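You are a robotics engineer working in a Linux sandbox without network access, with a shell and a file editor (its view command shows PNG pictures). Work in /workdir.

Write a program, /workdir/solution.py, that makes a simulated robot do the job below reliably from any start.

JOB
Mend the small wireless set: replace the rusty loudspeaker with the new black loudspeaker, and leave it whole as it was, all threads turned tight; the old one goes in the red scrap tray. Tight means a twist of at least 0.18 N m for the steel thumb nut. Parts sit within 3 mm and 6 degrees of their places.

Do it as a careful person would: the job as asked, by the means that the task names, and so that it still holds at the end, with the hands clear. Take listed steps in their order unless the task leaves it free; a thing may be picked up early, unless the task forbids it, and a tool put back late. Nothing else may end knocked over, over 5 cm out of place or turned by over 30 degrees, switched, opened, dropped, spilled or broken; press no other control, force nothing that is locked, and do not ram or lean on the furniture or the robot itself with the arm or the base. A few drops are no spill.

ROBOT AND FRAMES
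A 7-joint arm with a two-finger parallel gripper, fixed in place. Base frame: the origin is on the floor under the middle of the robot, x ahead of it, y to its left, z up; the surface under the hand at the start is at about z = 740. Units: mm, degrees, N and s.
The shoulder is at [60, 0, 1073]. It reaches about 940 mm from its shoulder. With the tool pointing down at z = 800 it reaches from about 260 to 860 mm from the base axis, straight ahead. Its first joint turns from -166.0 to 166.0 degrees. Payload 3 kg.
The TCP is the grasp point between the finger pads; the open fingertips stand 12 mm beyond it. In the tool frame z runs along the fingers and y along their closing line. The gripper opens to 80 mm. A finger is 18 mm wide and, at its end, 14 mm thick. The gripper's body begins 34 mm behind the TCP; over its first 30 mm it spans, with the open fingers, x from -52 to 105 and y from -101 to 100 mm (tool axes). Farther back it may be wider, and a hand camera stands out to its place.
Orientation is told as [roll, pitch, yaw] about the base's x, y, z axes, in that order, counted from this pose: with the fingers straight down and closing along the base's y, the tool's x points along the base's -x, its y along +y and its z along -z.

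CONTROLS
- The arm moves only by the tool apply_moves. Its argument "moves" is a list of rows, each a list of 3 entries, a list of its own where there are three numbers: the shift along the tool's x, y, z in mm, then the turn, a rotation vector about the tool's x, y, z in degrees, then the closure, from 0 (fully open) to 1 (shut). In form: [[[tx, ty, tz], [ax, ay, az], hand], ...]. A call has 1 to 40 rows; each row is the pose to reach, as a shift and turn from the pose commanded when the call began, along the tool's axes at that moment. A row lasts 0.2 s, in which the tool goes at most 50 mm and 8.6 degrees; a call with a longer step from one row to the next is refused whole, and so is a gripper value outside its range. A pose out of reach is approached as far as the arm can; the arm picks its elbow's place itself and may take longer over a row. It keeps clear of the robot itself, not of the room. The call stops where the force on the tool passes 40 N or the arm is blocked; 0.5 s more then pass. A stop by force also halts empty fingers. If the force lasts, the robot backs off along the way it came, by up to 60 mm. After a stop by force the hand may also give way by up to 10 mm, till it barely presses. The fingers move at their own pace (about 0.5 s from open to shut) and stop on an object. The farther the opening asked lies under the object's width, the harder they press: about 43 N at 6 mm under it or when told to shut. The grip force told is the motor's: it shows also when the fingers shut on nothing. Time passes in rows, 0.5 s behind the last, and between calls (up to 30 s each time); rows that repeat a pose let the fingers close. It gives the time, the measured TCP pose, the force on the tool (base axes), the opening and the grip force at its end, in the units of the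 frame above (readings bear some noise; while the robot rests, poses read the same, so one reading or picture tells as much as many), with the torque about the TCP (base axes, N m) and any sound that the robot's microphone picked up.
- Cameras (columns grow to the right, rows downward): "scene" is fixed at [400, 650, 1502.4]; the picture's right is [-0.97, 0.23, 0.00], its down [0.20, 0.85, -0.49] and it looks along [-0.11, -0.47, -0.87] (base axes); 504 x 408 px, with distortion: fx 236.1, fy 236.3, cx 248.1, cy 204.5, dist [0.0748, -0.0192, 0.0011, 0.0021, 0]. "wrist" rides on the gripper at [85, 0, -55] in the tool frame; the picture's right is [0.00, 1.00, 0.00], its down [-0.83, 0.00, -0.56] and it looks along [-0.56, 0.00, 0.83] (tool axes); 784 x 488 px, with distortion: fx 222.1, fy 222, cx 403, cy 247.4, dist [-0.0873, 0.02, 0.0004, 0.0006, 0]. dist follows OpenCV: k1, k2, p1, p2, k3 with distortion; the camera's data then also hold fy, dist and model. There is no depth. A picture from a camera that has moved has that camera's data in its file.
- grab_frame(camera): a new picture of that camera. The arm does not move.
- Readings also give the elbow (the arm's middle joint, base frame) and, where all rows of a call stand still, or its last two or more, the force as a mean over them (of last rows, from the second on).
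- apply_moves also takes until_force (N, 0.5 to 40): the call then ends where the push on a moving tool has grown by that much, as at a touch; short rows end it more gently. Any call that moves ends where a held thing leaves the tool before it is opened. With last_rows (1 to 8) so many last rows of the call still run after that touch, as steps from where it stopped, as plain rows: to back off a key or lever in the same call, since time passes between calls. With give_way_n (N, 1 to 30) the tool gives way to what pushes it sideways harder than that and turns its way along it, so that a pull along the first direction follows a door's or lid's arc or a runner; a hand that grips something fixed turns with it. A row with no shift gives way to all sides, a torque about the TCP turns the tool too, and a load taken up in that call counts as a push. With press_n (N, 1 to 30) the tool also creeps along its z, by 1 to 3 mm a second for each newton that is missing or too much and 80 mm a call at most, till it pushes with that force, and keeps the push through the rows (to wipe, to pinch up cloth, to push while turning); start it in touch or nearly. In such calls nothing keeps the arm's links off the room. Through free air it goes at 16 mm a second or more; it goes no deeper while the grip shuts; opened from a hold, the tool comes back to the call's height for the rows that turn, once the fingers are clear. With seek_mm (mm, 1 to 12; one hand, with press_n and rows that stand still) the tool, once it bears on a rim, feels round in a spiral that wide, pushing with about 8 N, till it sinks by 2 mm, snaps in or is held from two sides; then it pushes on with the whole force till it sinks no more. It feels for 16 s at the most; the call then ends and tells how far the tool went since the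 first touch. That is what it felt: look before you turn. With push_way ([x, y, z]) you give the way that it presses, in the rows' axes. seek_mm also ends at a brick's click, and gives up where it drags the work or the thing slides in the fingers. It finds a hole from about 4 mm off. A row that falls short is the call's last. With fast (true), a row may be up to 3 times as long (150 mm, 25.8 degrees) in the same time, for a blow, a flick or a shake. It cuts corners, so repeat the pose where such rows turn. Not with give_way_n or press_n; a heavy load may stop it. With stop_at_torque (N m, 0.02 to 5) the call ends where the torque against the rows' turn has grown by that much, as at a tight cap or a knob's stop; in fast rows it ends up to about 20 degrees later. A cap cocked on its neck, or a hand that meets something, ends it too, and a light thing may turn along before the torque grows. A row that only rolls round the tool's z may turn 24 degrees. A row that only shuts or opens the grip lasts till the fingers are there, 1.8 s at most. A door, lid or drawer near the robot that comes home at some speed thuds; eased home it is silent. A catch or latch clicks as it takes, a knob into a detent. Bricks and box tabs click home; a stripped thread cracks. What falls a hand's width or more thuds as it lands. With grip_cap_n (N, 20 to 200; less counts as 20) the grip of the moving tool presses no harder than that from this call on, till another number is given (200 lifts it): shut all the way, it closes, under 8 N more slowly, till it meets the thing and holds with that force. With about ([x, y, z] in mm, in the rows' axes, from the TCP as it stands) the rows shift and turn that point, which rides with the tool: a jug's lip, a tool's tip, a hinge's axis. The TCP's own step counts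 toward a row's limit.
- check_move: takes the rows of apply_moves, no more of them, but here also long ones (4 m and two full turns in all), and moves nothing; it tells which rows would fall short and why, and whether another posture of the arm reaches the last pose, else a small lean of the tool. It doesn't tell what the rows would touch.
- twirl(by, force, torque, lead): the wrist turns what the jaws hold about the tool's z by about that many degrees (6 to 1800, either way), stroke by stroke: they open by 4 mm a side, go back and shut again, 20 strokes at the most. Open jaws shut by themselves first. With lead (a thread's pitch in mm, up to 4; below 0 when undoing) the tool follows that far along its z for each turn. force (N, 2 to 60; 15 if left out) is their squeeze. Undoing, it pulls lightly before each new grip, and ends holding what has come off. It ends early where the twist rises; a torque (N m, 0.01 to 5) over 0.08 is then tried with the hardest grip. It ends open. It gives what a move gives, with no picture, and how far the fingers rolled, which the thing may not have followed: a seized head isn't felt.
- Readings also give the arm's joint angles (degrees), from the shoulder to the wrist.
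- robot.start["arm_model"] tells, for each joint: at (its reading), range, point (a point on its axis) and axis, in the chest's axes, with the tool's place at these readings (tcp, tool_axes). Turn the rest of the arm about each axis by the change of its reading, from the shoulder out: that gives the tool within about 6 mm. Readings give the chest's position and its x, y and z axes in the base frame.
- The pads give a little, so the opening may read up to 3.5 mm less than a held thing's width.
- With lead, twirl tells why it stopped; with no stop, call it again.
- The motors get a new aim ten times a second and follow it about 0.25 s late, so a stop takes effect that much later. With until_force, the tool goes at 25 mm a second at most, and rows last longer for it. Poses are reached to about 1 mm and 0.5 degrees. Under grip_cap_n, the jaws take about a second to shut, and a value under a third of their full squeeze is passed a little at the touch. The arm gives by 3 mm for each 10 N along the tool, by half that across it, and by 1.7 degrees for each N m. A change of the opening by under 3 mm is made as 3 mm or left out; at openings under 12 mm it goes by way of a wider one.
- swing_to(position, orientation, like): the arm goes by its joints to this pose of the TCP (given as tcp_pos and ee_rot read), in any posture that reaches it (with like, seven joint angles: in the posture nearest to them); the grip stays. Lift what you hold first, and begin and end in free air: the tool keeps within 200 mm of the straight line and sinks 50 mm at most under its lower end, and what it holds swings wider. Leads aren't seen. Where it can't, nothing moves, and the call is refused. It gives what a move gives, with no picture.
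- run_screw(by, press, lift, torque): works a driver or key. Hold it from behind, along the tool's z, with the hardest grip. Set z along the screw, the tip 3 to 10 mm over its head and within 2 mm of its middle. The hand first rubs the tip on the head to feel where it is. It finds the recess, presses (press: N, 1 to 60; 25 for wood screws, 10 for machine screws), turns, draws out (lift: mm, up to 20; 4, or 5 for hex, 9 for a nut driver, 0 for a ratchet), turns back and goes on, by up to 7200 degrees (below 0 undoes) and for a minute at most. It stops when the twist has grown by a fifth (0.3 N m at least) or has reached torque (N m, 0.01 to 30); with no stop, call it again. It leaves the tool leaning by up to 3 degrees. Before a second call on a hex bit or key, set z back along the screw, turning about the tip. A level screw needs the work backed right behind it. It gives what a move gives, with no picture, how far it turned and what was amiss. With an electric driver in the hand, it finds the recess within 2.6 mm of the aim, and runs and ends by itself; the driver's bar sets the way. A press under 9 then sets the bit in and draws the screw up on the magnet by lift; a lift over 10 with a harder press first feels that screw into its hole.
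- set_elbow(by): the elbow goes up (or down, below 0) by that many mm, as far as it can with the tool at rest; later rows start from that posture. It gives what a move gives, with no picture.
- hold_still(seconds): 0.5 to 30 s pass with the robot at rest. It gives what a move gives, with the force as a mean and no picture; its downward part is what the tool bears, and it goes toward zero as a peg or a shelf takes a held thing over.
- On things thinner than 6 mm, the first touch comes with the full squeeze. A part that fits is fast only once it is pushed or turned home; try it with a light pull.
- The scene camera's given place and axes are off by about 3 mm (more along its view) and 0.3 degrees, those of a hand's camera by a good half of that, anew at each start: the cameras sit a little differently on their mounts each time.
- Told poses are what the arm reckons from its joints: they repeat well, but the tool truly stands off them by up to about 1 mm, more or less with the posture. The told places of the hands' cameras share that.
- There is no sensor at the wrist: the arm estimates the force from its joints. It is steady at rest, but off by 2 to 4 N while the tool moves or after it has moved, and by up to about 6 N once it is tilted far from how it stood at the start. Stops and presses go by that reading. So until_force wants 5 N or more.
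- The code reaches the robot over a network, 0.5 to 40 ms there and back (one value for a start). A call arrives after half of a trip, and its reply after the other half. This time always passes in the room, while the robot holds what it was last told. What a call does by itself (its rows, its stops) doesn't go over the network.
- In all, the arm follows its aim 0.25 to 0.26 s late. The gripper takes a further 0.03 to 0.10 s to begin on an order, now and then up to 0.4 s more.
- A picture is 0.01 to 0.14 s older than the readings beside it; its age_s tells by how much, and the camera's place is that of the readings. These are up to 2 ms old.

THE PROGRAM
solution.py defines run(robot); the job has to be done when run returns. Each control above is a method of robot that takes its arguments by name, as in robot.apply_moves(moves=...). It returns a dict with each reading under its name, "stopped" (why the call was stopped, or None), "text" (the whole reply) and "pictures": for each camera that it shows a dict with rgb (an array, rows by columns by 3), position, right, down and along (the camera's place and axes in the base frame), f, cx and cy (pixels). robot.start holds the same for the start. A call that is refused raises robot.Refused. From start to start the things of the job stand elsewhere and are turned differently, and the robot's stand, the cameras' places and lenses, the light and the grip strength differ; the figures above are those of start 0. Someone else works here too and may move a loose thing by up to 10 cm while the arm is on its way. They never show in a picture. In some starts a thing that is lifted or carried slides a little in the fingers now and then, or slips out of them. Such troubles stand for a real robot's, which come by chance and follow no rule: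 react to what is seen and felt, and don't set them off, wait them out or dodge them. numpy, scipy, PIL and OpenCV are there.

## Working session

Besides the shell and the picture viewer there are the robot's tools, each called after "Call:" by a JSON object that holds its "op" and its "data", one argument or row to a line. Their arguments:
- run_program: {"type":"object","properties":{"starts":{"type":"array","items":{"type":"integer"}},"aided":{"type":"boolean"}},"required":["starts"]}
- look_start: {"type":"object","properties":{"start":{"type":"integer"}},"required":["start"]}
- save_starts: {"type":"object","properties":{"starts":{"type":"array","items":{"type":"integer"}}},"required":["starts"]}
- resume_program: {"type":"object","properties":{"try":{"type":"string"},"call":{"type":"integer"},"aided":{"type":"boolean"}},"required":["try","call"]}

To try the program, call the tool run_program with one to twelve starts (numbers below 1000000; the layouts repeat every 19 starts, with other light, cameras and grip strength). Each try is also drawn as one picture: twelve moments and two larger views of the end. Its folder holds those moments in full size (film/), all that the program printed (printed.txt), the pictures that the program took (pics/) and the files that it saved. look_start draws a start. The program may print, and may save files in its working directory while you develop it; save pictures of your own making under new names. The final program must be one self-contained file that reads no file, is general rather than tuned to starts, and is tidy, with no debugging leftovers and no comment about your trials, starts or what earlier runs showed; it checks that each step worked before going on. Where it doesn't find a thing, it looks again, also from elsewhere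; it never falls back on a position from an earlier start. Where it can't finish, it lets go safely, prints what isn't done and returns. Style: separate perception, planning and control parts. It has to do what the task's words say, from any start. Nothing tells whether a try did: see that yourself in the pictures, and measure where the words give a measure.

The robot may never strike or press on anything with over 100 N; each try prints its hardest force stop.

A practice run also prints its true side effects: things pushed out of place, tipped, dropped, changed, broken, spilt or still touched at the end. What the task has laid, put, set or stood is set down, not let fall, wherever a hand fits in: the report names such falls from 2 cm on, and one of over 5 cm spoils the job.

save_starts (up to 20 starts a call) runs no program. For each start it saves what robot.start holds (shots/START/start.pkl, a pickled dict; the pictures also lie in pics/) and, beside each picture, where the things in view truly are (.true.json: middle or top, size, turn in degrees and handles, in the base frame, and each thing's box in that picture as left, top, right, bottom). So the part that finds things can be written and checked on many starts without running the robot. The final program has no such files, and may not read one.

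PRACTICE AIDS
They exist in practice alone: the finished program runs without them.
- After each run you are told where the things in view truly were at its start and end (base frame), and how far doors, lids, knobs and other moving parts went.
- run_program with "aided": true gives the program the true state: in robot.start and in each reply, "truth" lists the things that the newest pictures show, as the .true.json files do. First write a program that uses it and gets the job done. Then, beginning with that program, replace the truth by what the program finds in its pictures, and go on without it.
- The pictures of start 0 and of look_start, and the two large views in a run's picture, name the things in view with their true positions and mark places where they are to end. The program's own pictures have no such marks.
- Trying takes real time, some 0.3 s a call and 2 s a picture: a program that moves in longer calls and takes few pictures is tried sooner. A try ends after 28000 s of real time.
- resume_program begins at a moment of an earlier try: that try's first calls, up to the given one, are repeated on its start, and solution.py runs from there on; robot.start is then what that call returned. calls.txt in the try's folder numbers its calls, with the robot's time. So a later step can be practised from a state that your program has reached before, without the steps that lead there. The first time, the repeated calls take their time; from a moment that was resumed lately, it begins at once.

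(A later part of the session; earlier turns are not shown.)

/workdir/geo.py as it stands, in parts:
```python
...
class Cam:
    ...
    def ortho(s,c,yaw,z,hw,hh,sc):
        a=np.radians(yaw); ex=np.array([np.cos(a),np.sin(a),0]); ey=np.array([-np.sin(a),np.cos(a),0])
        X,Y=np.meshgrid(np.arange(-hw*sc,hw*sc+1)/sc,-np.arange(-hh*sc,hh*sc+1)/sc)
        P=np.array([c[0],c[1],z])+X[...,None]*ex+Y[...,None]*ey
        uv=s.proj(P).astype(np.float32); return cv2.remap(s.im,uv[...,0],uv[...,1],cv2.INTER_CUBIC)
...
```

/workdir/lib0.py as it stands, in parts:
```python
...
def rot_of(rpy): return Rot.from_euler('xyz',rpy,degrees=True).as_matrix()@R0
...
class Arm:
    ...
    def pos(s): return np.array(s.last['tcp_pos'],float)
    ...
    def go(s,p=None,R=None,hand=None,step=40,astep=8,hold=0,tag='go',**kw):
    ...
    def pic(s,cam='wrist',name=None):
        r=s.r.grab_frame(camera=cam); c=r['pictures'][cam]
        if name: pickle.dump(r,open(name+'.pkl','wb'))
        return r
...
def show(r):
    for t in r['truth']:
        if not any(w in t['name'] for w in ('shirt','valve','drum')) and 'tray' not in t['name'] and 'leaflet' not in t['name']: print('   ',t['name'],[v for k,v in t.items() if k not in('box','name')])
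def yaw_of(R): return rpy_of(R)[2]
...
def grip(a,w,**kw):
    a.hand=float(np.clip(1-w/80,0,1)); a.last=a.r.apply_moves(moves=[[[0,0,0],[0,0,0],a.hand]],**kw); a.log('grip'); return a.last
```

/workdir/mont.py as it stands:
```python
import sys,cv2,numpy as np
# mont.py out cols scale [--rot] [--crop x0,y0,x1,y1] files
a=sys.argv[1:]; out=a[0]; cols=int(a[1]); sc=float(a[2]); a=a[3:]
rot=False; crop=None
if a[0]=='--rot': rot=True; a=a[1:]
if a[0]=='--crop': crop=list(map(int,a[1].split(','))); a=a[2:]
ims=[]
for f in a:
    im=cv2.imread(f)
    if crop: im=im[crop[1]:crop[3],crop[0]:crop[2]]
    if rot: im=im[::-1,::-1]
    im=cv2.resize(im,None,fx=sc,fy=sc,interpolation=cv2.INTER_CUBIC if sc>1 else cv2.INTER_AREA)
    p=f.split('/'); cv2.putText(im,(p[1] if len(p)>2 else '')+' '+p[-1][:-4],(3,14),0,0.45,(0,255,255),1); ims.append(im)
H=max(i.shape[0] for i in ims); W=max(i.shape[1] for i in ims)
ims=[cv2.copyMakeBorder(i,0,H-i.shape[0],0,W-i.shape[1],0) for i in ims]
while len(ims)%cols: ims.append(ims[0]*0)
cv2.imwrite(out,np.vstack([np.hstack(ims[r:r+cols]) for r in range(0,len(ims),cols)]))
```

```bash
cd /workdir; cat > fit.py <<'E'
import numpy as np
from scipy.spatial import ConvexHull
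from scipy.spatial.transform import Rotation as Rot
from scipy.optimize import differential_evolution, minimize
np.set_printoptions(suppress=True, precision=1, linewidth=200)
def hull(P): 
    e=ConvexHull(np.array(P,float)).equations; return np.unique(np.round(e,5),axis=0)
def lay(*L): return [(sx*x,sy*y,z) for x,y,z in L for sx in(-1,1) for sy in(-1,1)]
BODY=hull(lay((16,95,-33.6),(18.3,99,-37),(19.5,103,-44),(31.6,103,-100)))
BOX=hull([(x,y,z) for x in(-52,-20) for y in(-17,17) for z in(-44,-83)])
CAM=hull([(x,y,z) for x,z in((90,-47),(70,-60),(107,-70),(89,-82)) for y in(-17,17)])
STALK=hull([(x,y,z) for x,z in((20,-92),(20,-106),(80,-62),(80,-76)) for y in(-7,7)])
WR=hull([(45*np.cos(a),45*np.sin(a),z) for a in np.arange(12)*np.pi/6 for z in(-100,-200)])
def fingers(w):
    return [hull([(sx*x,s*(w/2+y),z) for x,y,z in((9,0,12),(9,14.5,12),(9,0,-5),(12,26.5,-24),(12,26.5,-34),(12,10,-34)) for sx in(-1,1)]) for s in(-1,1)]
def envpts(skip=None,speaker=True):
    P=[]
    for z in(841,830,815,800,785):
        for x in np.arange(-114,115,2): P+=[(x,79.5,z),(x,-79.5,z)]
        for y in np.arange(-79,80,2): P+=[(114.5,y,z),(-114.5,y,z)]
    for x in np.arange(-124,125,2): P+=[(x,90,841),(x,-90,841)]
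    for y in np.arange(-90,91,2): P+=[(124.5,y,841),(-124.5,y,841)]
    for sx in(-1,1):
        for sy in(-1,1):
            for z in np.arange(836,780,-4): P+=[(sx*104,sy*69,z),(sx*114,sy*69,z),(sx*104,sy*79,z)]
    W=np.array(P,float); S=[]
    A=np.arange(8)*np.pi/4
    for sx in(-1,1):
        for z in np.arange(856,802,-3): S+=[(sx*72+3*np.cos(a),3*np.sin(a),z) for a in A]
    M=[]
    if speaker:
        M+=[(r*np.cos(a),r*np.sin(a),798) for r in(28,14) for a in np.arange(24)*np.pi/12]
        M+=[(-72+8*np.cos(a),8*np.sin(a),802) for a in A]
    return W,np.array(S),np.array(M).reshape(-1,3)
R0=np.diag([-1.,1,-1])
def pose(yaw,pitch,roll): return Rot.from_euler('ZYX',[yaw,pitch,roll],degrees=True).as_matrix()@R0
def clear(P,p,R,parts):
    Q=(P-p)@R
    return [ (Q@H[:,:3].T+H[:,3]).max(1).min() for H in parts]
E
cat > fit1.py <<'E'
from fit import *
W,S,M=envpts(); F=fingers(26); E=np.vstack([W,S,M]); WM=np.vstack([W,M])
def place(v,roll,L):
    yaw,pitch,xg=v
    R=pose(yaw,pitch,roll)
    # tube axis leaves the pad's end face at tool x=xg, L below the tube's top
    p=np.array([72,0,802-L])-R@np.array([xg,0,12.])
    return p,R
def cost(v,roll,L):
    p,R=place(v,roll,L)
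    return -min(clear(E,p,R,[BODY,BOX,CAM,STALK])+clear(WM,p,R,F))
for L in(6,9,12):
  for roll in(0,5,10,15,20,25):
   for pb in ((-50,0),(0,50)):
    r=differential_evolution(cost,[(-180,180),pb,(-4,4)],args=(roll,L),seed=1,maxiter=25,popsize=14,tol=0.02,polish=False)
    p,R=place(r.x,roll,L)
    print('L',L,'roll',roll,'clear %.1f'%-r.fun,r.x,p,'W',np.array(clear(W,p,R,[BODY,BOX,CAM])),'S',np.array(clear(S,p,R,[BODY,BOX,CAM])),'M',np.array(clear(M,p,R,[BODY,BOX,CAM])),flush=True)
E
time python3 fit1.py
```

```text
L 6 roll 0 clear -4.9 [-24.4 -14.   -3.9] [ 65.9   2.8 806.7] W [-4.9 19.7  9.9] S [-4.8 -1.1 39.7] M [34.1 52.2 30.9]
L 6 roll 0 clear -4.8 [-117.   14.    4.] [ 68.9  -6.  806.7] W [-4.8  8.  26.5] S [-4.8 28.5 38.7] M [34.2 40.1 96. ]
L 6 roll 5 clear -2.3 [-80.8 -16.8  -4. ] [ 69.8   7.  806.3] W [-2.2 24.5 -1.9] S [-2.3 -0.9 59.9] M [26.2 42.1 64. ]
L 6 roll 5 clear -0.8 [-129.4   18.9    3.6] [ 66.6  -5.  806.1] W [-0.8 10.7 29.7] S [-0.8 29.6 37.8] M [25.3 27.3 94.6]
L 6 roll 10 clear -0.0 [-80.5 -21.9  -1.4] [ 69.    5.3 806.4] W [-0.  28.6  4.2] S [ 0.2 -0.  63.2] M [17.1 38.4 55.1]
L 6 roll 10 clear 2.8 [-124.7   22.7    3.9] [ 65.6  -5.5 805.4] W [ 2.8  8.3 31.6] S [ 3.  31.6 37.4] M [18.1 22.3 86.8]
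L 6 roll 15 clear 1.5 [-93.7 -23.7  -0.9] [ 69.3   5.7 806.3] W [ 1.5 32.7  6.3] S [ 1.5  1.6 65.1] M [14.  34.1 62.4]
L 6 roll 15 clear 5.3 [-125.1   28.3    0.4] [ 66.1  -3.  806. ] W [ 5.4  9.3 35.7] S [ 5.3 31.5 39.3] M [12.  16.1 80.9]
L 6 roll 20 clear 2.6 [-98.9 -23.   -4. ] [ 69.2   8.6 804.8] W [ 2.6 33.7  7.3] S [ 4.2  2.6 67.4] M [ 9.6 32.2 64.3]
L 6 roll 20 clear 6.2 [-121.4   32.5   -3.9] [ 67.   -0.3 807.6] W [ 8.4  9.2 38.2] S [ 6.2 30.5 42.3] M [ 6.9 11.6 74.4]
L 6 roll 25 clear 2.1 [-99.9 -20.   -3.9] [ 68.3   8.2 804.9] W [ 2.1 35.1  3.8] S [ 2.1  4.1 66.5] M [ 3.1 30.4 60.3]
L 6 roll 25 clear 2.9 [-118.8   28.1   -3.7] [ 66.6   0.8 807.3] W [ 6.4 13.5 30.8] S [ 3.  29.3 43.8] M [ 2.9 12.5 70.1]
L 9 roll 0 clear -6.7 [-20.  -12.3  -3.9] [ 66.1   2.2 803.9] W [-6.7 16.2 16.6] S [-6.5 -0.  29.5] M [32.9 53.9 29.2]
L 9 roll 0 clear -6.8 [-17.9  11.9   4. ] [ 78.   -1.9 803.9] W [-6.8 -3.2 35.3] S [-6.8 27.3 36.6] M [51.2 64.7 56.9]
L 9 roll 5 clear -3.4 [-38.3 -19.   -1.3] [ 67.4   2.3 803.9] W [-3.4 22.5 -3.2] S [-2.8 -2.9 59.7] M [24.7 44.2 26.7]
L 9 roll 5 clear -2.4 [-130.6   16.8    4. ] [ 66.5  -4.8 803.3] W [-2.4 11.9 24.4] S [-2.4 29.4 35.3] M [24.9 26.8 92.6]
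L 9 roll 10 clear -2.0 [-79.5 -20.6  -0.3] [ 69.1   4.  803.9] W [-1.9 27.4  3.4] S [-2.  -2.  59.8] M [15.6 37.3 52.3]
L 9 roll 10 clear 1.4 [-124.8   21.     3.8] [ 65.8  -5.2 802.7] W [ 1.4  9.3 26.8] S [ 1.4 30.7 34.8] M [16.1 21.3 84.5]
L 9 roll 15 clear -0.8 [-96.4 -24.4   1.9] [ 69.3   3.4 804.3] W [-0.8 33.   7.8] S [-0.3 -0.8 62.7] M [12.6 32.6 62.2]
L 9 roll 15 clear 4.0 [-127.7   25.     2.4] [ 65.2  -3.7 802.5] W [ 4.  11.8 28.7] S [ 4.2 31.2 35.7] M [ 9.7 14.2 79.2]
L 9 roll 20 clear 0.7 [-98.3 -23.3  -4. ] [ 69.1   8.6 801.8] W [ 0.8 34.9  9.6] S [ 4.5  0.8 66.2] M [ 6.7 31.  62.1]
L 9 roll 20 clear 4.8 [-121.2   31.2   -4. ] [ 67.2   0.  804.7] W [ 8.1  9.4 34.7] S [ 4.9 30.2 39.6] M [ 4.9 10.3 72.2]
L 9 roll 25 clear 1.1 [-101.   -18.9   -4. ] [ 68.4   8.1 802. ] W [ 1.3 35.7  4.2] S [ 1.1  4.2 64. ] M [ 1.1 29.4 59.9]
L 9 roll 25 clear 1.6 [-121.8   27.2   -3.9] [ 66.9   1.4 804.5] W [ 1.6 16.  27.5] S [ 1.9 28.6 41.3] M [ 1.6 11.1 69. ]
L 12 roll 0 clear -8.7 [-83.7 -11.3  -2.9] [ 71.4   5.1 801.2] W [-8.7 19.2 -0.9] S [-8.7  1.3 55.1] M [30.8 43.2 69.4]
L 12 roll 0 clear -8.7 [-103.4   10.4    3.9] [ 70.6  -5.8 801.1] W [-8.7  9.2 17.6] S [-8.7 26.4 34.4] M [31.1 40.7 84.7]
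L 12 roll 5 clear -4.5 [-38.3 -14.4  -4. ] [ 66.    3.4 800.6] W [-4.5 17.  -3.6] S [-4.5 -3.3 58.1] M [24.1 41.8 29.8]
L 12 roll 5 clear -4.1 [-131.8   14.9    4. ] [ 66.6  -4.4 800.5] W [-4.1 13.8 20.7] S [-4.1 28.8 32.9] M [22.8 26.1 90.9]
L 12 roll 10 clear -3.4 [-70.2 -23.1   3.7] [ 69.6   0.5 802.3] W [-3.2 25.6 -0.2] S [-3.4 -3.3 59.7] M [14.  35.8 41.8]
L 12 roll 10 clear -0.1 [-127.1   19.1    4. ] [ 65.7  -4.8 799.9] W [-0.1 11.1 23. ] S [-0.  30.  32.2] M [14.2 20.3 83. ]
L 12 roll 15 clear -2.8 [-96.  -22.9   3.2] [ 69.1   1.9 801.9] W [-2.1 33.8  6.8] S [-2.8 -2.8 60. ] M [10.  32.9 59.6]
L 12 roll 15 clear 2.9 [-128.7   22.6    3.4] [ 64.8  -4.  799.4] W [ 2.9 13.4 23.2] S [ 2.9 31.  32.6] M [ 7.5 14.  77.4]
L 12 roll 20 clear 0.5 [-100.9  -19.1   -4. ] [ 69.4   8.1 799.4] W [ 0.7 34.3  5.7] S [ 0.5  0.5 61.9] M [ 5.7 30.5 63.5]
L 12 roll 20 clear 3.0 [-121.    28.7   -3.5] [ 67.3   0.1 801.6] W [ 7.4 10.6 29.7] S [ 3.  29.7 36.6] M [ 3.  10.3 70.3]
L 12 roll 25 clear -3.2 [-50.6 -39.3   3.1] [ 65.2   0.2 800.4] W [-3.2 31.4 -2.5] S [12.7  7.6 45.8] M [-1.9 31.8 10.6]
L 12 roll 25 clear 0.1 [-123.4   29.    -4. ] [ 66.8   1.3 801.5] W [ 0.2 15.3 27. ] S [ 3.5 29.4 38.3] M [ 0.1  7.6 66.1]
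real	0m47.958s
user	0m41.299s
sys	0m6.797s
```

```bash
cd /workdir; cat > fit2.py <<'E'
from fit import *
W,S,M=envpts(speaker=False); F=fingers(72); E=np.vstack([W,S])
for pitch in(0,5,10,15,20,25):
  row=[]
  for yaw in range(0,50,4):
    R=pose(yaw,pitch,0); p=np.array([0,0,798-12.])-R@np.array([0,0,12.])*1
    # pad middle on the magnet's axis
    p[:2]=-(R@np.array([0,0,5.]))[:2]
    row.append(min(clear(E,p,R,[BODY,BOX,CAM,STALK]+F)))
  print(pitch,p,np.array(row))
W,S,M=envpts(); F=fingers(30); E=np.vstack([W,S,M]); WM=np.vstack([W,M])
for yaw in (-120,-124,-128,-132):
  for pitch,roll,up in((25,15,0),(25,13,0),(25,7,8),(25,0,12),(25,0,14),(25,0,16)):
    R=pose(yaw,pitch,roll); p=np.array([72,0,802-9+up])-R@np.array([2.4,0,12.])
    print(yaw,pitch,roll,up,p,'W',np.array(clear(W,p,R,[BODY,BOX,CAM])),'S',np.array(clear(S,p,R,[BODY]+F)),'M',np.array(clear(M,p,R,[BODY])))
E
python3 fit2.py; python3 - <<'E'
from geo import *
P='runs/007_start14/pics/'
a,b=Cam(P+'141_wrist.png'),Cam(P+'147_wrist.png')
c=Cam('runs/002_start14/pics/024_wrist.png')
C=[659.6,-212]
o=[a.ortho(C,-81,756,100,70,5),a.ortho(C,-81,800,100,70,5),c.ortho([707,63],-76,788,100,70,5),Cam(P+'136_wrist.png').ortho([541,231],-90,774,100,70,5)]
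cv2.imwrite('v/a.png',np.vstack([np.hstack(o[:2]),np.hstack(o[2:])]))
E
```

```text
0 [ -0.  -0. 798.] [-9.4 -9.4 -9.4 -9.4 -9.4 -9.4 -9.4 -9.4 -9.4 -9.4 -7.  -4.5 -1.9]
5 [  0.3   0.3 798. ] [-10.3 -10.3 -10.4 -10.4 -10.4 -10.3 -10.3 -10.3 -10.4 -10.4  -9.5  -7.3  -4.8]
10 [  0.6   0.6 797.8] [-11.6 -11.6 -11.7 -11.7 -11.6 -11.5 -11.5 -11.6 -11.7 -11.6 -11.4  -9.3  -7.1]
15 [  0.9   1.  797.6] [-13.2 -13.  -12.9 -12.8 -13.2 -13.1 -13.1 -13.1 -13.2 -13.  -12.9 -12.3  -9.7]
20 [  1.1   1.3 797.3] [-14.5 -14.9 -14.8 -14.6 -14.7 -14.9 -14.8 -14.8 -14.9 -14.6 -14.9 -14.8 -12.6]
25 [  1.4   1.6 796.9] [-16.5 -16.6 -16.9 -16.6 -16.8 -16.9 -16.8 -16.8 -16.9 -16.6 -16.7 -16.7 -15.6]
-120 25 15 0 [ 65.8  -4.6 802.5] W [ 4.6  7.3 28.7] S [ 3.  14.9  7.2] M [8.1]
-120 25 13 0 [ 66.1  -4.8 802.6] W [ 1.9  6.2 30. ] S [ 2.  14.5  7.8] M [9.8]
-120 25 7 8 [ 67.1  -5.5 810.8] W [ 1.8  5.4 41.9] S [ 3.6 12.5 10. ] M [25.3]
-120 25 0 12 [ 68.4  -6.3 814.9] W [-2.   3.7 48.6] S [ 3.4 12.1 12.1] M [36.7]
-120 25 0 14 [ 68.4  -6.3 816.9] W [-0.3  3.7 50.4] S [ 3.7 12.1 12.1] M [38.4]
-120 25 0 16 [ 68.4  -6.3 818.9] W [ 1.4  4.4 52.2] S [ 4.  12.1 12.1] M [40.1]
-124 25 15 0 [ 65.5  -4.1 802.5] W [ 4.6  9.4 28.7] S [ 4.2 14.9  7.2] M [8.4]
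-124 25 13 0 [ 65.8  -4.4 802.6] W [ 2.6  8.4 30. ] S [ 3.9 14.5  7.8] M [10.6]
-124 25 7 8 [ 66.8  -5.2 810.8] W [ 2.4  6.7 42. ] S [ 3.5 12.5  9.9] M [24.9]
-124 25 0 12 [ 67.9  -6.  814.9] W [-1.9  4.3 48.6] S [ 3.3 12.1 12.1] M [36.]
-124 25 0 14 [ 67.9  -6.  816.9] W [-0.1  5.2 50.4] S [ 3.6 12.1 12.1] M [37.7]
-124 25 0 16 [ 67.9  -6.  818.9] W [ 1.7  5.9 52.2] S [ 4.  12.1 12.1] M [39.4]
-128 25 15 0 [ 65.2  -3.7 802.5] W [ 4.  12.2 28.8] S [ 4.2 14.9  7.2] M [9.5]
-128 25 13 0 [ 65.5  -3.9 802.6] W [ 1.9 11.  30. ] S [ 3.9 14.5  7.8] M [12.1]
-128 25 7 8 [ 66.4  -4.8 810.8] W [ 2.3  8.9 41.9] S [ 3.5 12.5  9.9] M [24.7]
-128 25 0 12 [ 67.5  -5.7 814.9] W [-2.   6.1 48.7] S [ 3.3 12.  12. ] M [36.3]
-128 25 0 14 [ 67.5  -5.7 816.9] W [-0.3  6.7 50.4] S [ 3.6 12.  12. ] M [38.]
-128 25 0 16 [ 67.5  -5.7 818.9] W [ 1.4  6.7 52.2] S [ 3.9 12.  12. ] M [39.7]
-132 25 15 0 [ 65.   -3.2 802.5] W [ 0.3 14.7 28.5] S [ 4.2 14.9  7.2] M [11.4]
-132 25 13 0 [ 65.2  -3.5 802.6] W [ 1.5 13.2 29.9] S [ 3.9 14.5  7.8] M [13.5]
-132 25 7 8 [ 66.1  -4.4 810.8] W [ 2.  10.9 41.5] S [ 3.5 12.5  9.9] M [25.1]
-132 25 0 12 [ 67.2  -5.4 814.9] W [-2.   8.  48.7] S [ 3.3 12.  12. ] M [36.]
-132 25 0 14 [ 67.2  -5.4 816.9] W [-0.3  8.  50.5] S [ 3.6 12.  12. ] M [37.8]
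-132 25 0 16 [ 67.2  -5.4 818.9] W [ 1.4  8.7 52.3] S [ 3.9 12.  12. ] M [39.6]
```

View /workdir/v/a.png

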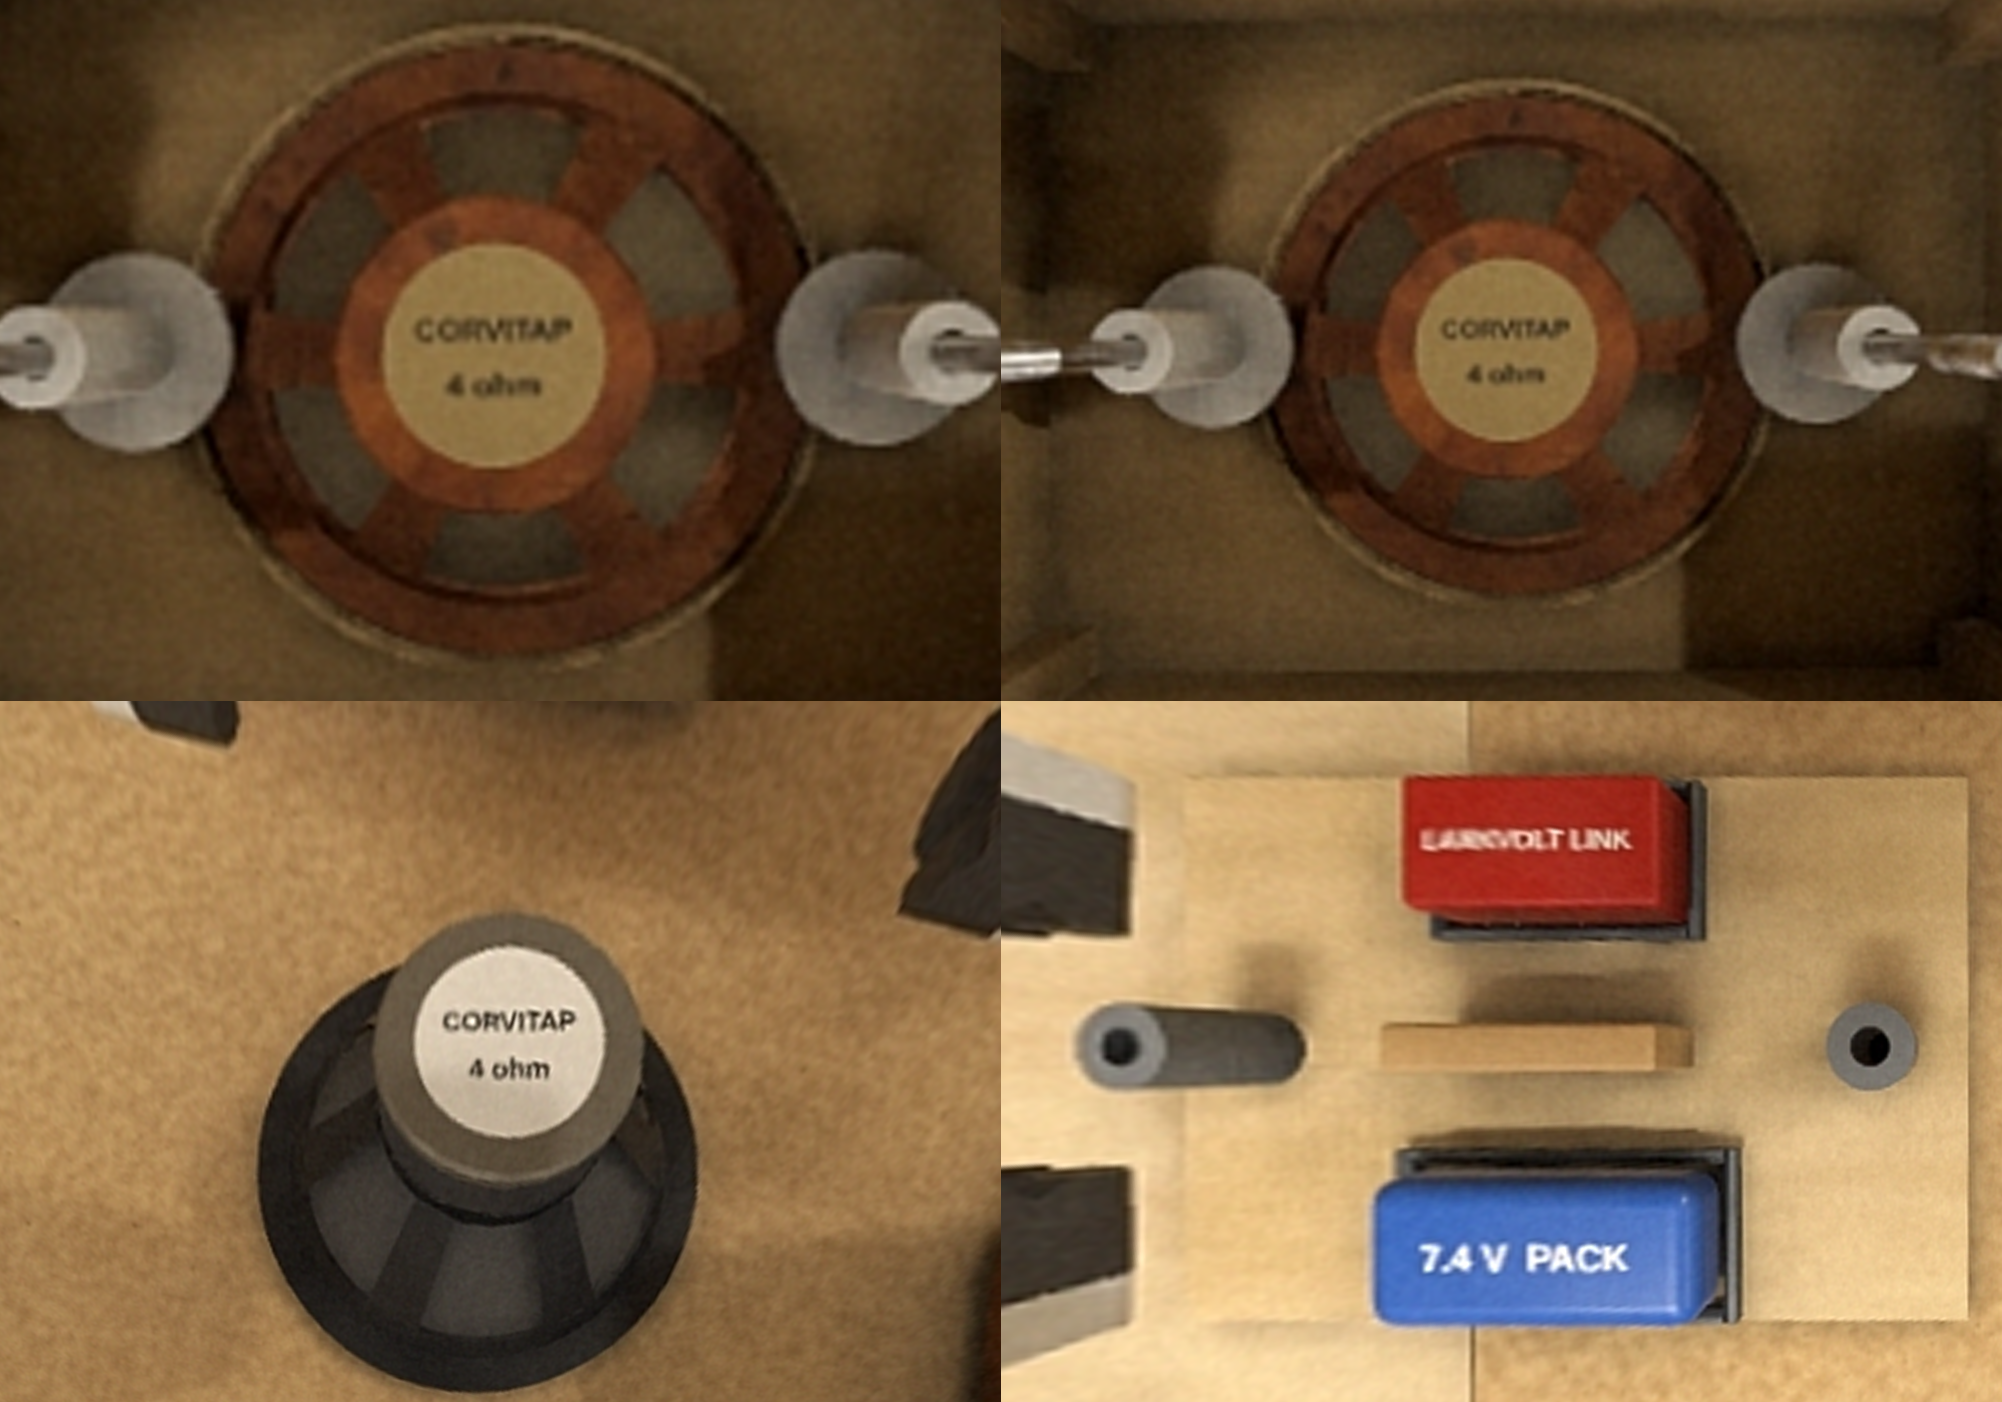

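```bash
cd /workdir; cat > fit2.py <<'E'
from fit import *
W,S,M=envpts(speaker=False); F=fingers(72); E=np.vstack([W,S])
print(np.arange(50,90,4))
for L in (10,13):
 for pitch in(0,5,10,15,20,25):
  row=[]
  for yaw in range(50,90,4):
    R=pose(yaw,pitch,0); p=np.array([0,0,798.-L])-R@np.array([0,0,12.])*1
    p[:2]=-(R@np.array([0,0,5.]))[:2]
    row.append(min(clear(E,p,R,[BODY,BOX,CAM,STALK]+F)))
  print(L,pitch,p,np.array(row))
E
python3 fit2.py
```

```text
[50 54 58 62 66 70 74 78 82 86]
10 0 [ -0.  -0. 800.] [  0.3   3.2   4.6   4.6   4.1  -0.5  -5.2 -10.1 -14.9 -19.8]
10 5 [  0.    0.4 800. ] [ -2.5   0.8   3.9   2.6  -1.7  -6.1 -10.8 -15.5 -20.2 -21.8]
10 10 [  0.1   0.9 799.8] [ -5.3  -2.7   0.6  -3.3  -7.5 -11.8 -16.3 -20.9 -21.7 -19.3]
10 15 [  0.1   1.3 799.6] [ -8.   -5.3  -5.5  -9.4 -13.3 -17.5 -21.8 -22.2 -19.1 -14.3]
10 20 [  0.1   1.7 799.3] [-10.5  -8.3 -11.8 -15.5 -19.2 -22.3 -22.6 -19.2 -14.7 -10.2]
10 25 [  0.1   2.1 798.9] [-13.6 -14.8 -18.1 -21.5 -22.8 -22.6 -18.8 -14.8 -10.6  -6.5]
13 0 [ -0.  -0. 797.] [ -1.1   2.4   2.4   2.5   2.2  -1.1  -5.9 -10.7 -15.6 -20.5]
13 5 [  0.    0.4 797. ] [ -3.4  -0.    3.6   1.7  -2.5  -7.  -11.6 -16.4 -21.1 -22.1]
13 10 [  0.1   0.9 796.8] [ -5.9  -2.9  -0.5  -4.5  -8.6 -12.9 -17.4 -22.  -22.2 -19.4]
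13 15 [  0.1   1.3 796.6] [ -9.   -6.1  -6.9 -10.7 -14.7 -18.9 -23.  -22.7 -19.1 -14.3]
13 20 [  0.1   1.7 796.3] [-12.   -9.9 -13.4 -17.  -20.8 -23.3 -22.7 -19.2 -14.7 -10.2]
13 25 [  0.1   2.1 795.9] [-15.  -16.6 -19.9 -23.3 -23.8 -22.6 -18.8 -14.8 -10.6  -6.5]
```

```bash
cd /workdir; cat >> lib0.py <<'E'
def pose(yaw,pitch=0,roll=0): return rot_of([roll,pitch,yaw])
def settle(a,p,R,n=3,tol=0.35):
    for i in range(n):
        e=np.array(p)-a.pos
        if np.linalg.norm(e)<tol: break
        a.p=a.pos.copy(); a.go(p,R,tag='fix')
E
cat > ex2.py <<'E'
def run(robot):
    a=Arm(robot)
    C=np.array([659.6,-212]); Y=np.radians(-81); U=np.array([np.cos(Y),np.sin(Y)])
    G=np.array([2.4,0,12.]); Z=np.array([0,0,1.])
    for S,yaw,rl,spot in((C+72*U,44,-15,[560,90]),(C-72*U,-26,15,[490,90])):
        R=pose(yaw,25,rl); R1=pose(yaw,25,0); g=np.array([*S,793.])
        a.go([*S,910],hand=1-28/80)
        a.go(g+Z*85-R@G,R); settle(a,g+Z*85-R@G,R); a.pic()
        a.go(g+Z*25-R@G,R,step=10,until_force=6)
        a.go(g-R@G,R,step=4,until_force=6); print('want',g-R@G); a.pic()
        grip(a,0); show(a.pic())
        a.go(g+Z*12-R@G,R,step=4,until_force=10)
        a.go(g+Z*30-R1@G,R1,step=4,astep=3,until_force=10); show(a.pic())
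        a.go(g+Z*120-R1@G,R1,step=15); show(a.pic())
        g=np.array([*spot,779.])
        a.go(g+Z*135-R1@G,R1)
        a.go(g+Z*10-R1@G,R1); show(a.pic())
        a.go(g-Z*6-R1@G,R1,until_force=5)
        grip(a,28); a.go(a.p+Z*50); show(a.pic()); a.go(a.p+Z*80)
    R=pose(-21,2)
    a.go([*C,900],R,hand=0.1); settle(a,[*C,900],R); a.pic()
    a.go([*C,850],R)
    a.go([*C,799],R,step=5,until_force=6); a.pic()
    grip(a,0)
    a.go([*C,840],R,step=8,until_force=12); show(a.pic())
    a.go([*C,930],R,hold=2); show(a.pic())
E
cat lib0.py ex2.py > solution.py; sed -i "s/('shirt','valve','drum')/('shirt','valve','drum','cover','thumb','shelf','battery','module','new black')/" solution.py
```

```text
(no output)
```

Call:
{"op": "resume_program", "data": {
  "try": "007_start14",
  "call": 128,
  "aided": true
}}

```text
start 14: the program ran to its end; ended at 397 s after 61 calls; force stops 0; side effects: mr worn is still touched; picture: runs/010_start14/film.png
truly, at the start (base frame, mm): midget radio cabinet middle [654.0, -214.0, 798.0], turned -81.0 degrees; new black loudspeaker middle [707.0, 63.0, 764.0], turned -76.0 degrees; midget back cover middle [661.0, -213.0, 848.0], turned -81.0 degrees; steel thumb nut middle [649.0, -142.0, 848.0], turned -81.0 degrees; steel thumb nut middle [672.0, -284.0, 848.0], turned -81.0 degrees; red scrap tray top [926.0, 112.0, 744.0], turned 90.0 degrees
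truly, at the end (base frame, mm): midget radio cabinet middle [650.0, -213.0, 798.0], turned -81.0 degrees; new black loudspeaker middle [707.0, 63.0, 764.0], turned -76.0 degrees; white speaker clamp middle [487.0, 89.0, 764.0], turned -93.0 degrees; white speaker clamp middle [557.0, 89.0, 764.0], turned -69.0 degrees; plywood shelf middle [541.0, 231.0, 757.0], turned -90.0 degrees; blue battery pack middle [498.0, 231.0, 756.0], turned -90.0 degrees; red wireless module middle [584.0, 231.0, 755.0], turned -90.0 degrees; midget back cover middle [659.0, -453.0, 751.0], turned -81.0 degrees; steel thumb nut middle [519.0, -30.0, 747.0], turned 179.0 degrees; steel thumb nut middle [518.0, 30.0, 747.0], turned -102.0 degrees; rusty loudspeaker middle [658.0, -213.0, 905.0], turned -81.0 degrees; red scrap tray top [926.0, 112.0, 744.0], turned 90.0 degrees; radio leaflet middle [1047.0, -221.0, 873.0], turned -90.0 degrees
, -93.0, 0, [740.0, 788.0]]
    white speaker clamp [[557.0, 89.0, 764.0], [38.0, 38.0, 48.0], -69.0, 0, [740.0, 788.0]]
    rusty loudspeaker [[658.0, -212.0, 774.0], [120.0, 120.0, 48.0], -81.0, 0, [750.0, 798.0]]
go t 383.5 [495.9, 86.5, 925.7] [0.1, 24.8, -25.8] F [2.6, -2.0, -0.4] T [0.23, 0.09, -0.03] w 27.7 0.1 J [-16.5, 6.9, 23.1, 131.7, 11.7, 63.4, 25.6]  
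go t 386.0 [659.5, -212.7, 898.6] [0.1, 2.1, -21.1] F [0.2, -1.7, -0.5] T [0.19, 0.07, -0.06] w 71.7 0.1 J [-28.8, 28.3, 10.1, 105.7, -6.2, 48.7, 5.5]  
fix t 386.7 [659.7, -211.4, 900.6] [0.0, 2.1, -21.1] F [1.7, -1.9, -1.2] T [0.22, 0.2, 0.0] w 71.7 0.0 J [-28.7, 28.1, 10.1, 105.7, -6.2, 48.9, 5.6]  
fix t 387.4 [659.6, -211.5, 900.7] [0.0, 2.1, -21.1] F [1.5, -1.9, -1.1] T [0.21, 0.21, 0.0] w 71.7 0.0 J [-28.8, 28.1, 10.1, 105.7, -6.2, 48.8, 5.6]  
fix t 388.1 [658.8, -212.2, 899.5] [0.0, 2.1, -21.1] F [1.2, -2.0, -1.3] T [0.27, 0.18, 0.12] w 71.7 0.0 J [-28.8, 28.0, 10.1, 105.9, -6.2, 48.7, 5.6]  
go t 389.1 [658.9, -212.8, 850.2] [0.0, 2.0, -21.1] F [1.3, -1.5, 0.2] T [0.13, 0.06, -0.05] w 71.7 0.0 J [-28.1, 33.1, 9.1, 106.0, -7.2, 43.5, 6.1]  
go t 391.8 [658.8, -212.7, 798.7] [0.0, 2.1, -21.1] F [0.6, -1.0, -1.6] T [0.17, 0.04, 0.02] w 71.7 0.1 J [-27.2, 38.8, 8.0, 105.2, -8.0, 38.7, 6.6]  
grip t 393.6 [658.7, -212.7, 798.8] [0.0, 2.1, -21.1] F [0.0, -0.8, 1.2] T [0.19, 0.07, -0.03] w 51.0 45.6 J [-27.2, 38.8, 8.0, 105.2, -8.0, 38.7, 6.6]  
go t 395.8 [658.8, -212.2, 839.0] [0.0, 2.1, -21.1] F [-0.6, -1.5, -4.6] T [0.11, -0.08, -0.09] w 51.0 44.7 J [-27.5, 34.1, 8.5, 106.0, -7.0, 42.4, 6.0]  
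    midget radio cabinet [[650.0, -213.0, 798.0], [249.0, 194.0, 116.0], -81.0, 0, [740.0, 856.0]]
    white speaker clamp [[487.0, 89.0, 764.0], [38.0, 38.0, 48.0], -93.0, 0, [740.0, 788.0]]
    white speaker clamp [[557.0, 89.0, 764.0], [38.0, 38.0, 48.0], -69.0, 0, [740.0, 788.0]]
    rusty loudspeaker [[658.0, -212.0, 814.0], [120.0, 120.0, 48.0], -81.0, 0, [790.0, 838.0]]
go t 397.3 [658.9, -212.9, 929.4] [0.0, 2.1, -21.1] F [0.7, -0.2, -4.8] T [0.0, 0.02, -0.02] w 51.0 44.9 J [-28.0, 25.3, 9.2, 105.1, -4.9, 52.0, 4.7]  
    midget radio cabinet [[650.0, -213.0, 798.0], [249.0, 194.0, 116.0], -81.0, 0, [740.0, 856.0]]
    white speaker clamp [[487.0, 89.0, 764.0], [38.0, 38.0, 48.0], -93.0, 0, [740.0, 788.0]]
    white speaker clamp [[557.0, 89.0, 764.0], [38.0, 38.0, 48.0], -69.0, 0, [740.0, 788.0]]
    rusty loudspeaker [[658.0, -213.0, 905.0], [120.0, 120.0, 48.0], -81.0, 0, [881.0, 929.0]]
```

```bash
cd /workdir; sed 's/ J .*\]//' runs/010_start14/printed.txt | grep -v -e cabinet | cut -c1-150;  P=runs/010_start14/pics; python3 mont.py v/a.png 3 0.85 $(ls $P/*_wrist.png | head -8|tail -7) $(ls $P/*_wrist.png | tail -5)
```

```text
go t 336.4 [670.4, -283.2, 909.3] [0.2, 0.2, 98.9] F [0.9, 0.6, 0.6] T [-0.16, 0.05, -0.03] w 27.9 0.0  
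go t 338.6 [673.3, -276.5, 886.8] [-15.4, 24.9, 43.8] F [-0.9, -1.6, -1.9] T [0.16, -0.11, 0.12] w 27.9 0.2  
fix t 339.3 [674.5, -275.5, 888.1] [-15.3, 24.8, 44.1] F [0.2, -1.5, -0.6] T [0.13, -0.02, 0.06] w 27.9 0.0  
fix t 340.0 [673.5, -276.4, 886.7] [-15.3, 24.9, 44.1] F [-0.3, -1.5, -0.8] T [0.17, 0.02, 0.15] w 27.9 0.1  
fix t 340.7 [672.9, -275.2, 888.0] [-15.3, 24.8, 44.1] F [-0.3, -0.4, -1.1] T [0.06, 0.11, 0.12] w 27.9 0.1  
go t 343.6 [673.4, -275.0, 827.9] [-15.3, 24.9, 44.0] F [0.2, 0.0, -1.6] T [-0.07, 0.15, 0.08] w 27.9 0.1  
go t 345.6 [674.0, -275.0, 802.9] [-15.3, 24.9, 44.1] F [0.0, -0.6, -1.9] T [0.06, -0.04, 0.08] w 27.9 0.0  
want [ 673.79 -275.97  802.49]
grip t 346.5 [674.5, -275.5, 804.3] [-14.6, 24.9, 44.4] F [5.0, -1.8, -0.3] T [0.21, 0.35, 0.1] w 15.9 44.7  
    white speaker clamp [[648.0, -141.0, 778.0], [38.0, 38.0, 48.0], -81.0, 0, [754.0, 802.0]]
    white speaker clamp [[671.0, -283.0, 779.0], [38.0, 38.0, 48.0], -77.0, 2, [754.0, 804.0]]
    rusty loudspeaker [[660.0, -212.0, 774.0], [120.0, 120.0, 48.0], -81.0, 0, [750.0, 798.0]]
go t 347.9 [673.1, -274.8, 814.1] [-14.3, 24.9, 44.4] F [-3.3, 0.1, -3.9] T [0.38, 0.18, -0.13] w 14.2 45.2  
go t 349.6 [676.0, -277.5, 832.9] [-0.3, 24.9, 44.0] F [1.3, -4.0, -1.4] T [-0.02, -0.13, -0.14] w 13.8 45.7  
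    white speaker clamp [[648.0, -141.0, 778.0], [38.0, 38.0, 48.0], -81.0, 0, [754.0, 802.0]]
    white speaker clamp [[669.0, -283.0, 801.0], [38.0, 38.0, 48.0], -69.0, 2, [777.0, 826.0]]
    rusty loudspeaker [[658.0, -212.0, 774.0], [120.0, 120.0, 48.0], -81.0, 0, [750.0, 798.0]]
go t 351.4 [675.5, -277.6, 924.0] [-0.1, 24.9, 44.1] F [-1.0, -1.1, -1.0] T [0.13, -0.09, 0.01] w 13.8 45.1  
    white speaker clamp [[648.0, -141.0, 778.0], [38.0, 38.0, 48.0], -81.0, 0, [754.0, 802.0]]
    white speaker clamp [[668.0, -284.0, 892.0], [38.0, 38.0, 48.0], -69.0, 1, [868.0, 916.0]]
    rusty loudspeaker [[658.0, -212.0, 774.0], [120.0, 120.0, 48.0], -81.0, 0, [750.0, 798.0]]
go t 353.9 [563.1, 95.1, 925.5] [-0.1, 24.9, 44.1] F [-2.7, -1.2, -2.6] T [0.0, -0.22, 0.16] w 13.8 44.9  
go t 355.2 [563.9, 95.7, 799.9] [-0.1, 24.8, 44.1] F [-1.0, -2.4, -0.6] T [0.16, -0.12, 0.11] w 13.8 45.1  
    white speaker clamp [[648.0, -141.0, 778.0], [38.0, 38.0, 48.0], -81.0, 0, [754.0, 802.0]]
    white speaker clamp [[557.0, 89.0, 768.0], [38.0, 38.0, 48.0], -69.0, 1, [744.0, 793.0]]
    rusty loudspeaker [[658.0, -212.0, 774.0], [120.0, 120.0, 48.0], -81.0, 0, [750.0, 798.0]]
go t 356.4 [563.9, 95.8, 795.9] [0.0, 24.9, 44.1] F [-3.1, -2.4, -1.8] T [0.11, -0.25, 0.04] w 13.8 44.8 STOP stopped in row 1: the force on the tool 
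grip t 357.1 [563.8, 95.8, 795.8] [0.0, 24.9, 44.1] F [-3.0, -2.4, -2.1] T [0.12, -0.25, 0.04] w 27.7 0.0  
go t 358.2 [563.4, 95.5, 846.3] [0.0, 24.8, 44.1] F [-1.1, 0.3, -2.6] T [-0.16, 0.04, -0.07] w 27.7 0.0  
    white speaker clamp [[648.0, -141.0, 778.0], [38.0, 38.0, 48.0], -81.0, 0, [754.0, 802.0]]
    white speaker clamp [[557.0, 89.0, 764.0], [38.0, 38.0, 48.0], -69.0, 0, [740.0, 788.0]]
    rusty loudspeaker [[658.0, -212.0, 774.0], [120.0, 120.0, 48.0], -81.0, 0, [750.0, 798.0]]
go t 359.1 [562.6, 95.1, 925.8] [0.0, 24.7, 44.1] F [-0.7, -1.5, -2.2] T [0.3, -0.07, -0.1] w 27.7 0.1  
go t 361.0 [648.9, -141.1, 909.4] [0.2, 24.9, 44.2] F [-1.3, -0.1, -2.6] T [-0.09, 0.13, 0.12] w 27.7 0.1  
go t 363.5 [653.8, -147.5, 887.8] [14.9, 24.9, -26.1] F [2.5, -1.4, -0.9] T [0.11, 0.16, 0.17] w 27.7 0.1  
fix t 364.3 [653.1, -146.5, 887.0] [14.9, 24.9, -25.9] F [2.3, -1.1, -0.2] T [0.03, 0.17, 0.19] w 27.7 0.0  
fix t 365.0 [653.0, -146.6, 887.0] [14.9, 24.9, -25.9] F [2.2, -1.1, -0.2] T [0.04, 0.18, 0.19] w 27.7 0.0  
fix t 365.7 [653.3, -146.8, 887.5] [14.9, 24.9, -25.9] F [2.4, -1.2, 0.1] T [0.06, 0.18, 0.06] w 27.7 0.1  
go t 368.6 [654.3, -146.7, 827.9] [14.9, 24.9, -25.9] F [1.6, -1.2, 0.2] T [0.16, 0.12, 0.12] w 27.7 0.0  
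go t 370.6 [654.3, -146.9, 803.1] [14.9, 24.9, -25.9] F [3.0, -1.2, 1.7] T [-0.02, 0.07, 0.19] w 27.7 0.1  
want [ 653.33 -146.78  802.49]
grip t 371.5 [654.3, -147.1, 803.8] [14.6, 24.9, -26.1] F [3.1, -1.5, 4.1] T [-0.11, 0.07, 0.11] w 15.9 45.1  
    white speaker clamp [[648.0, -141.0, 779.0], [38.0, 38.0, 48.0], -85.0, 2, [754.0, 804.0]]
    white speaker clamp [[557.0, 89.0, 764.0], [38.0, 38.0, 48.0], -69.0, 0, [740.0, 788.0]]
    rusty loudspeaker [[658.0, -212.0, 774.0], [120.0, 120.0, 48.0], -81.0, 0, [750.0, 798.0]]
go t 372.7 [653.6, -147.4, 813.8] [14.5, 24.9, -26.1] F [3.5, -1.3, -2.8] T [-0.3, 0.01, -0.08] w 14.3 45.4  
go t 374.4 [655.6, -143.6, 833.1] [0.4, 25.1, -25.5] F [2.1, -0.9, -0.5] T [0.29, -0.08, 0.01] w 13.8 44.9  
    white speaker clamp [[646.0, -140.0, 802.0], [38.0, 38.0, 48.0], -92.0, 2, [777.0, 827.0]]
    white speaker clamp [[557.0, 89.0, 764.0], [38.0, 38.0, 48.0], -69.0, 0, [740.0, 788.0]]
    rusty loudspeaker [[658.0, -212.0, 774.0], [120.0, 120.0, 48.0], -81.0, 0, [750.0, 798.0]]
go t 376.2 [655.0, -143.8, 922.8] [0.3, 25.1, -25.6] F [0.5, -0.9, -1.5] T [0.25, -0.02, -0.01] w 13.8 45.0  
    white speaker clamp [[646.0, -141.0, 891.0], [38.0, 38.0, 48.0], -92.0, 1, [867.0, 916.0]]
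    white speaker clamp [[557.0, 89.0, 764.0], [38.0, 38.0, 48.0], -69.0, 0, [740.0, 788.0]]
    rusty loudspeaker [[658.0, -212.0, 774.0], [120.0, 120.0, 48.0], -81.0, 0, [750.0, 798.0]]
go t 378.3 [495.9, 86.3, 924.8] [0.1, 25.0, -25.8] F [0.2, -2.9, -0.5] T [0.35, 0.01, -0.12] w 13.8 45.2  
go t 379.6 [496.3, 86.3, 799.7] [0.1, 24.9, -25.8] F [-0.4, -0.9, -0.5] T [0.06, -0.14, -0.03] w 13.8 44.5  
    white speaker clamp [[487.0, 90.0, 769.0], [38.0, 38.0, 48.0], -92.0, 2, [744.0, 793.0]]
    white speaker clamp [[557.0, 89.0, 764.0], [38.0, 38.0, 48.0], -69.0, 0, [740.0, 788.0]]
    rusty loudspeaker [[658.0, -212.0, 774.0], [120.0, 120.0, 48.0], -81.0, 0, [750.0, 798.0]]
go t 380.7 [496.5, 86.2, 795.6] [0.0, 24.9, -25.8] F [0.1, -1.0, -0.8] T [0.06, -0.07, -0.02] w 13.8 45.1 STOP stopped in row 1: the force on the tool
grip t 381.6 [496.4, 86.2, 795.5] [0.0, 24.9, -25.8] F [0.1, -1.0, -0.8] T [0.07, -0.06, -0.03] w 27.7 0.0  
go t 382.5 [496.3, 86.4, 845.5] [0.1, 24.9, -25.8] F [-0.5, -2.0, -0.6] T [0.12, -0.06, -0.06] w 27.7 0.1  
    white speaker clamp [[487.0, 89.0, 764.0], [38.0, 38.0, 48.0], -93.0, 0, [740.0, 788.0]]
    white speaker clamp [[557.0, 89.0, 764.0], [38.0, 38.0, 48.0], -69.0, 0, [740.0, 788.0]]
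    rusty loudspeaker [[658.0, -212.0, 774.0], [120.0, 120.0, 48.0], -81.0, 0, [750.0, 798.0]]
go t 383.5 [495.9, 86.5, 925.7] [0.1, 24.8, -25.8] F [2.6, -2.0, -0.4] T [0.23, 0.09, -0.03] w 27.7 0.1  
go t 386.0 [659.5, -212.7, 898.6] [0.1, 2.1, -21.1] F [0.2, -1.7, -0.5] T [0.19, 0.07, -0.06] w 71.7 0.1  
fix t 386.7 [659.7, -211.4, 900.6] [0.0, 2.1, -21.1] F [1.7, -1.9, -1.2] T [0.22, 0.2, 0.0] w 71.7 0.0  
fix t 387.4 [659.6, -211.5, 900.7] [0.0, 2.1, -21.1] F [1.5, -1.9, -1.1] T [0.21, 0.21, 0.0] w 71.7 0.0  
fix t 388.1 [658.8, -212.2, 899.5] [0.0, 2.1, -21.1] F [1.2, -2.0, -1.3] T [0.27, 0.18, 0.12] w 71.7 0.0  
go t 389.1 [658.9, -212.8, 850.2] [0.0, 2.0, -21.1] F [1.3, -1.5, 0.2] T [0.13, 0.06, -0.05] w 71.7 0.0  
go t 391.8 [658.8, -212.7, 798.7] [0.0, 2.1, -21.1] F [0.6, -1.0, -1.6] T [0.17, 0.04, 0.02] w 71.7 0.1  
grip t 393.6 [658.7, -212.7, 798.8] [0.0, 2.1, -21.1] F [0.0, -0.8, 1.2] T [0.19, 0.07, -0.03] w 51.0 45.6  
go t 395.8 [658.8, -212.2, 839.0] [0.0, 2.1, -21.1] F [-0.6, -1.5, -4.6] T [0.11, -0.08, -0.09] w 51.0 44.7  
    white speaker clamp [[487.0, 89.0, 764.0], [38.0, 38.0, 48.0], -93.0, 0, [740.0, 788.0]]
    white speaker clamp [[557.0, 89.0, 764.0], [38.0, 38.0, 48.0], -69.0, 0, [740.0, 788.0]]
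    rusty loudspeaker [[658.0, -212.0, 814.0], [120.0, 120.0, 48.0], -81.0, 0, [790.0, 838.0]]
go t 397.3 [658.9, -212.9, 929.4] [0.0, 2.1, -21.1] F [0.7, -0.2, -4.8] T [0.0, 0.02, -0.02] w 51.0 44.9  
    white speaker clamp [[487.0, 89.0, 764.0], [38.0, 38.0, 48.0], -93.0, 0, [740.0, 788.0]]
    white speaker clamp [[557.0, 89.0, 764.0], [38.0, 38.0, 48.0], -69.0, 0, [740.0, 788.0]]
    rusty loudspeaker [[658.0, -213.0, 905.0], [120.0, 120.0, 48.0], -81.0, 0, [881.0, 929.0]]
```

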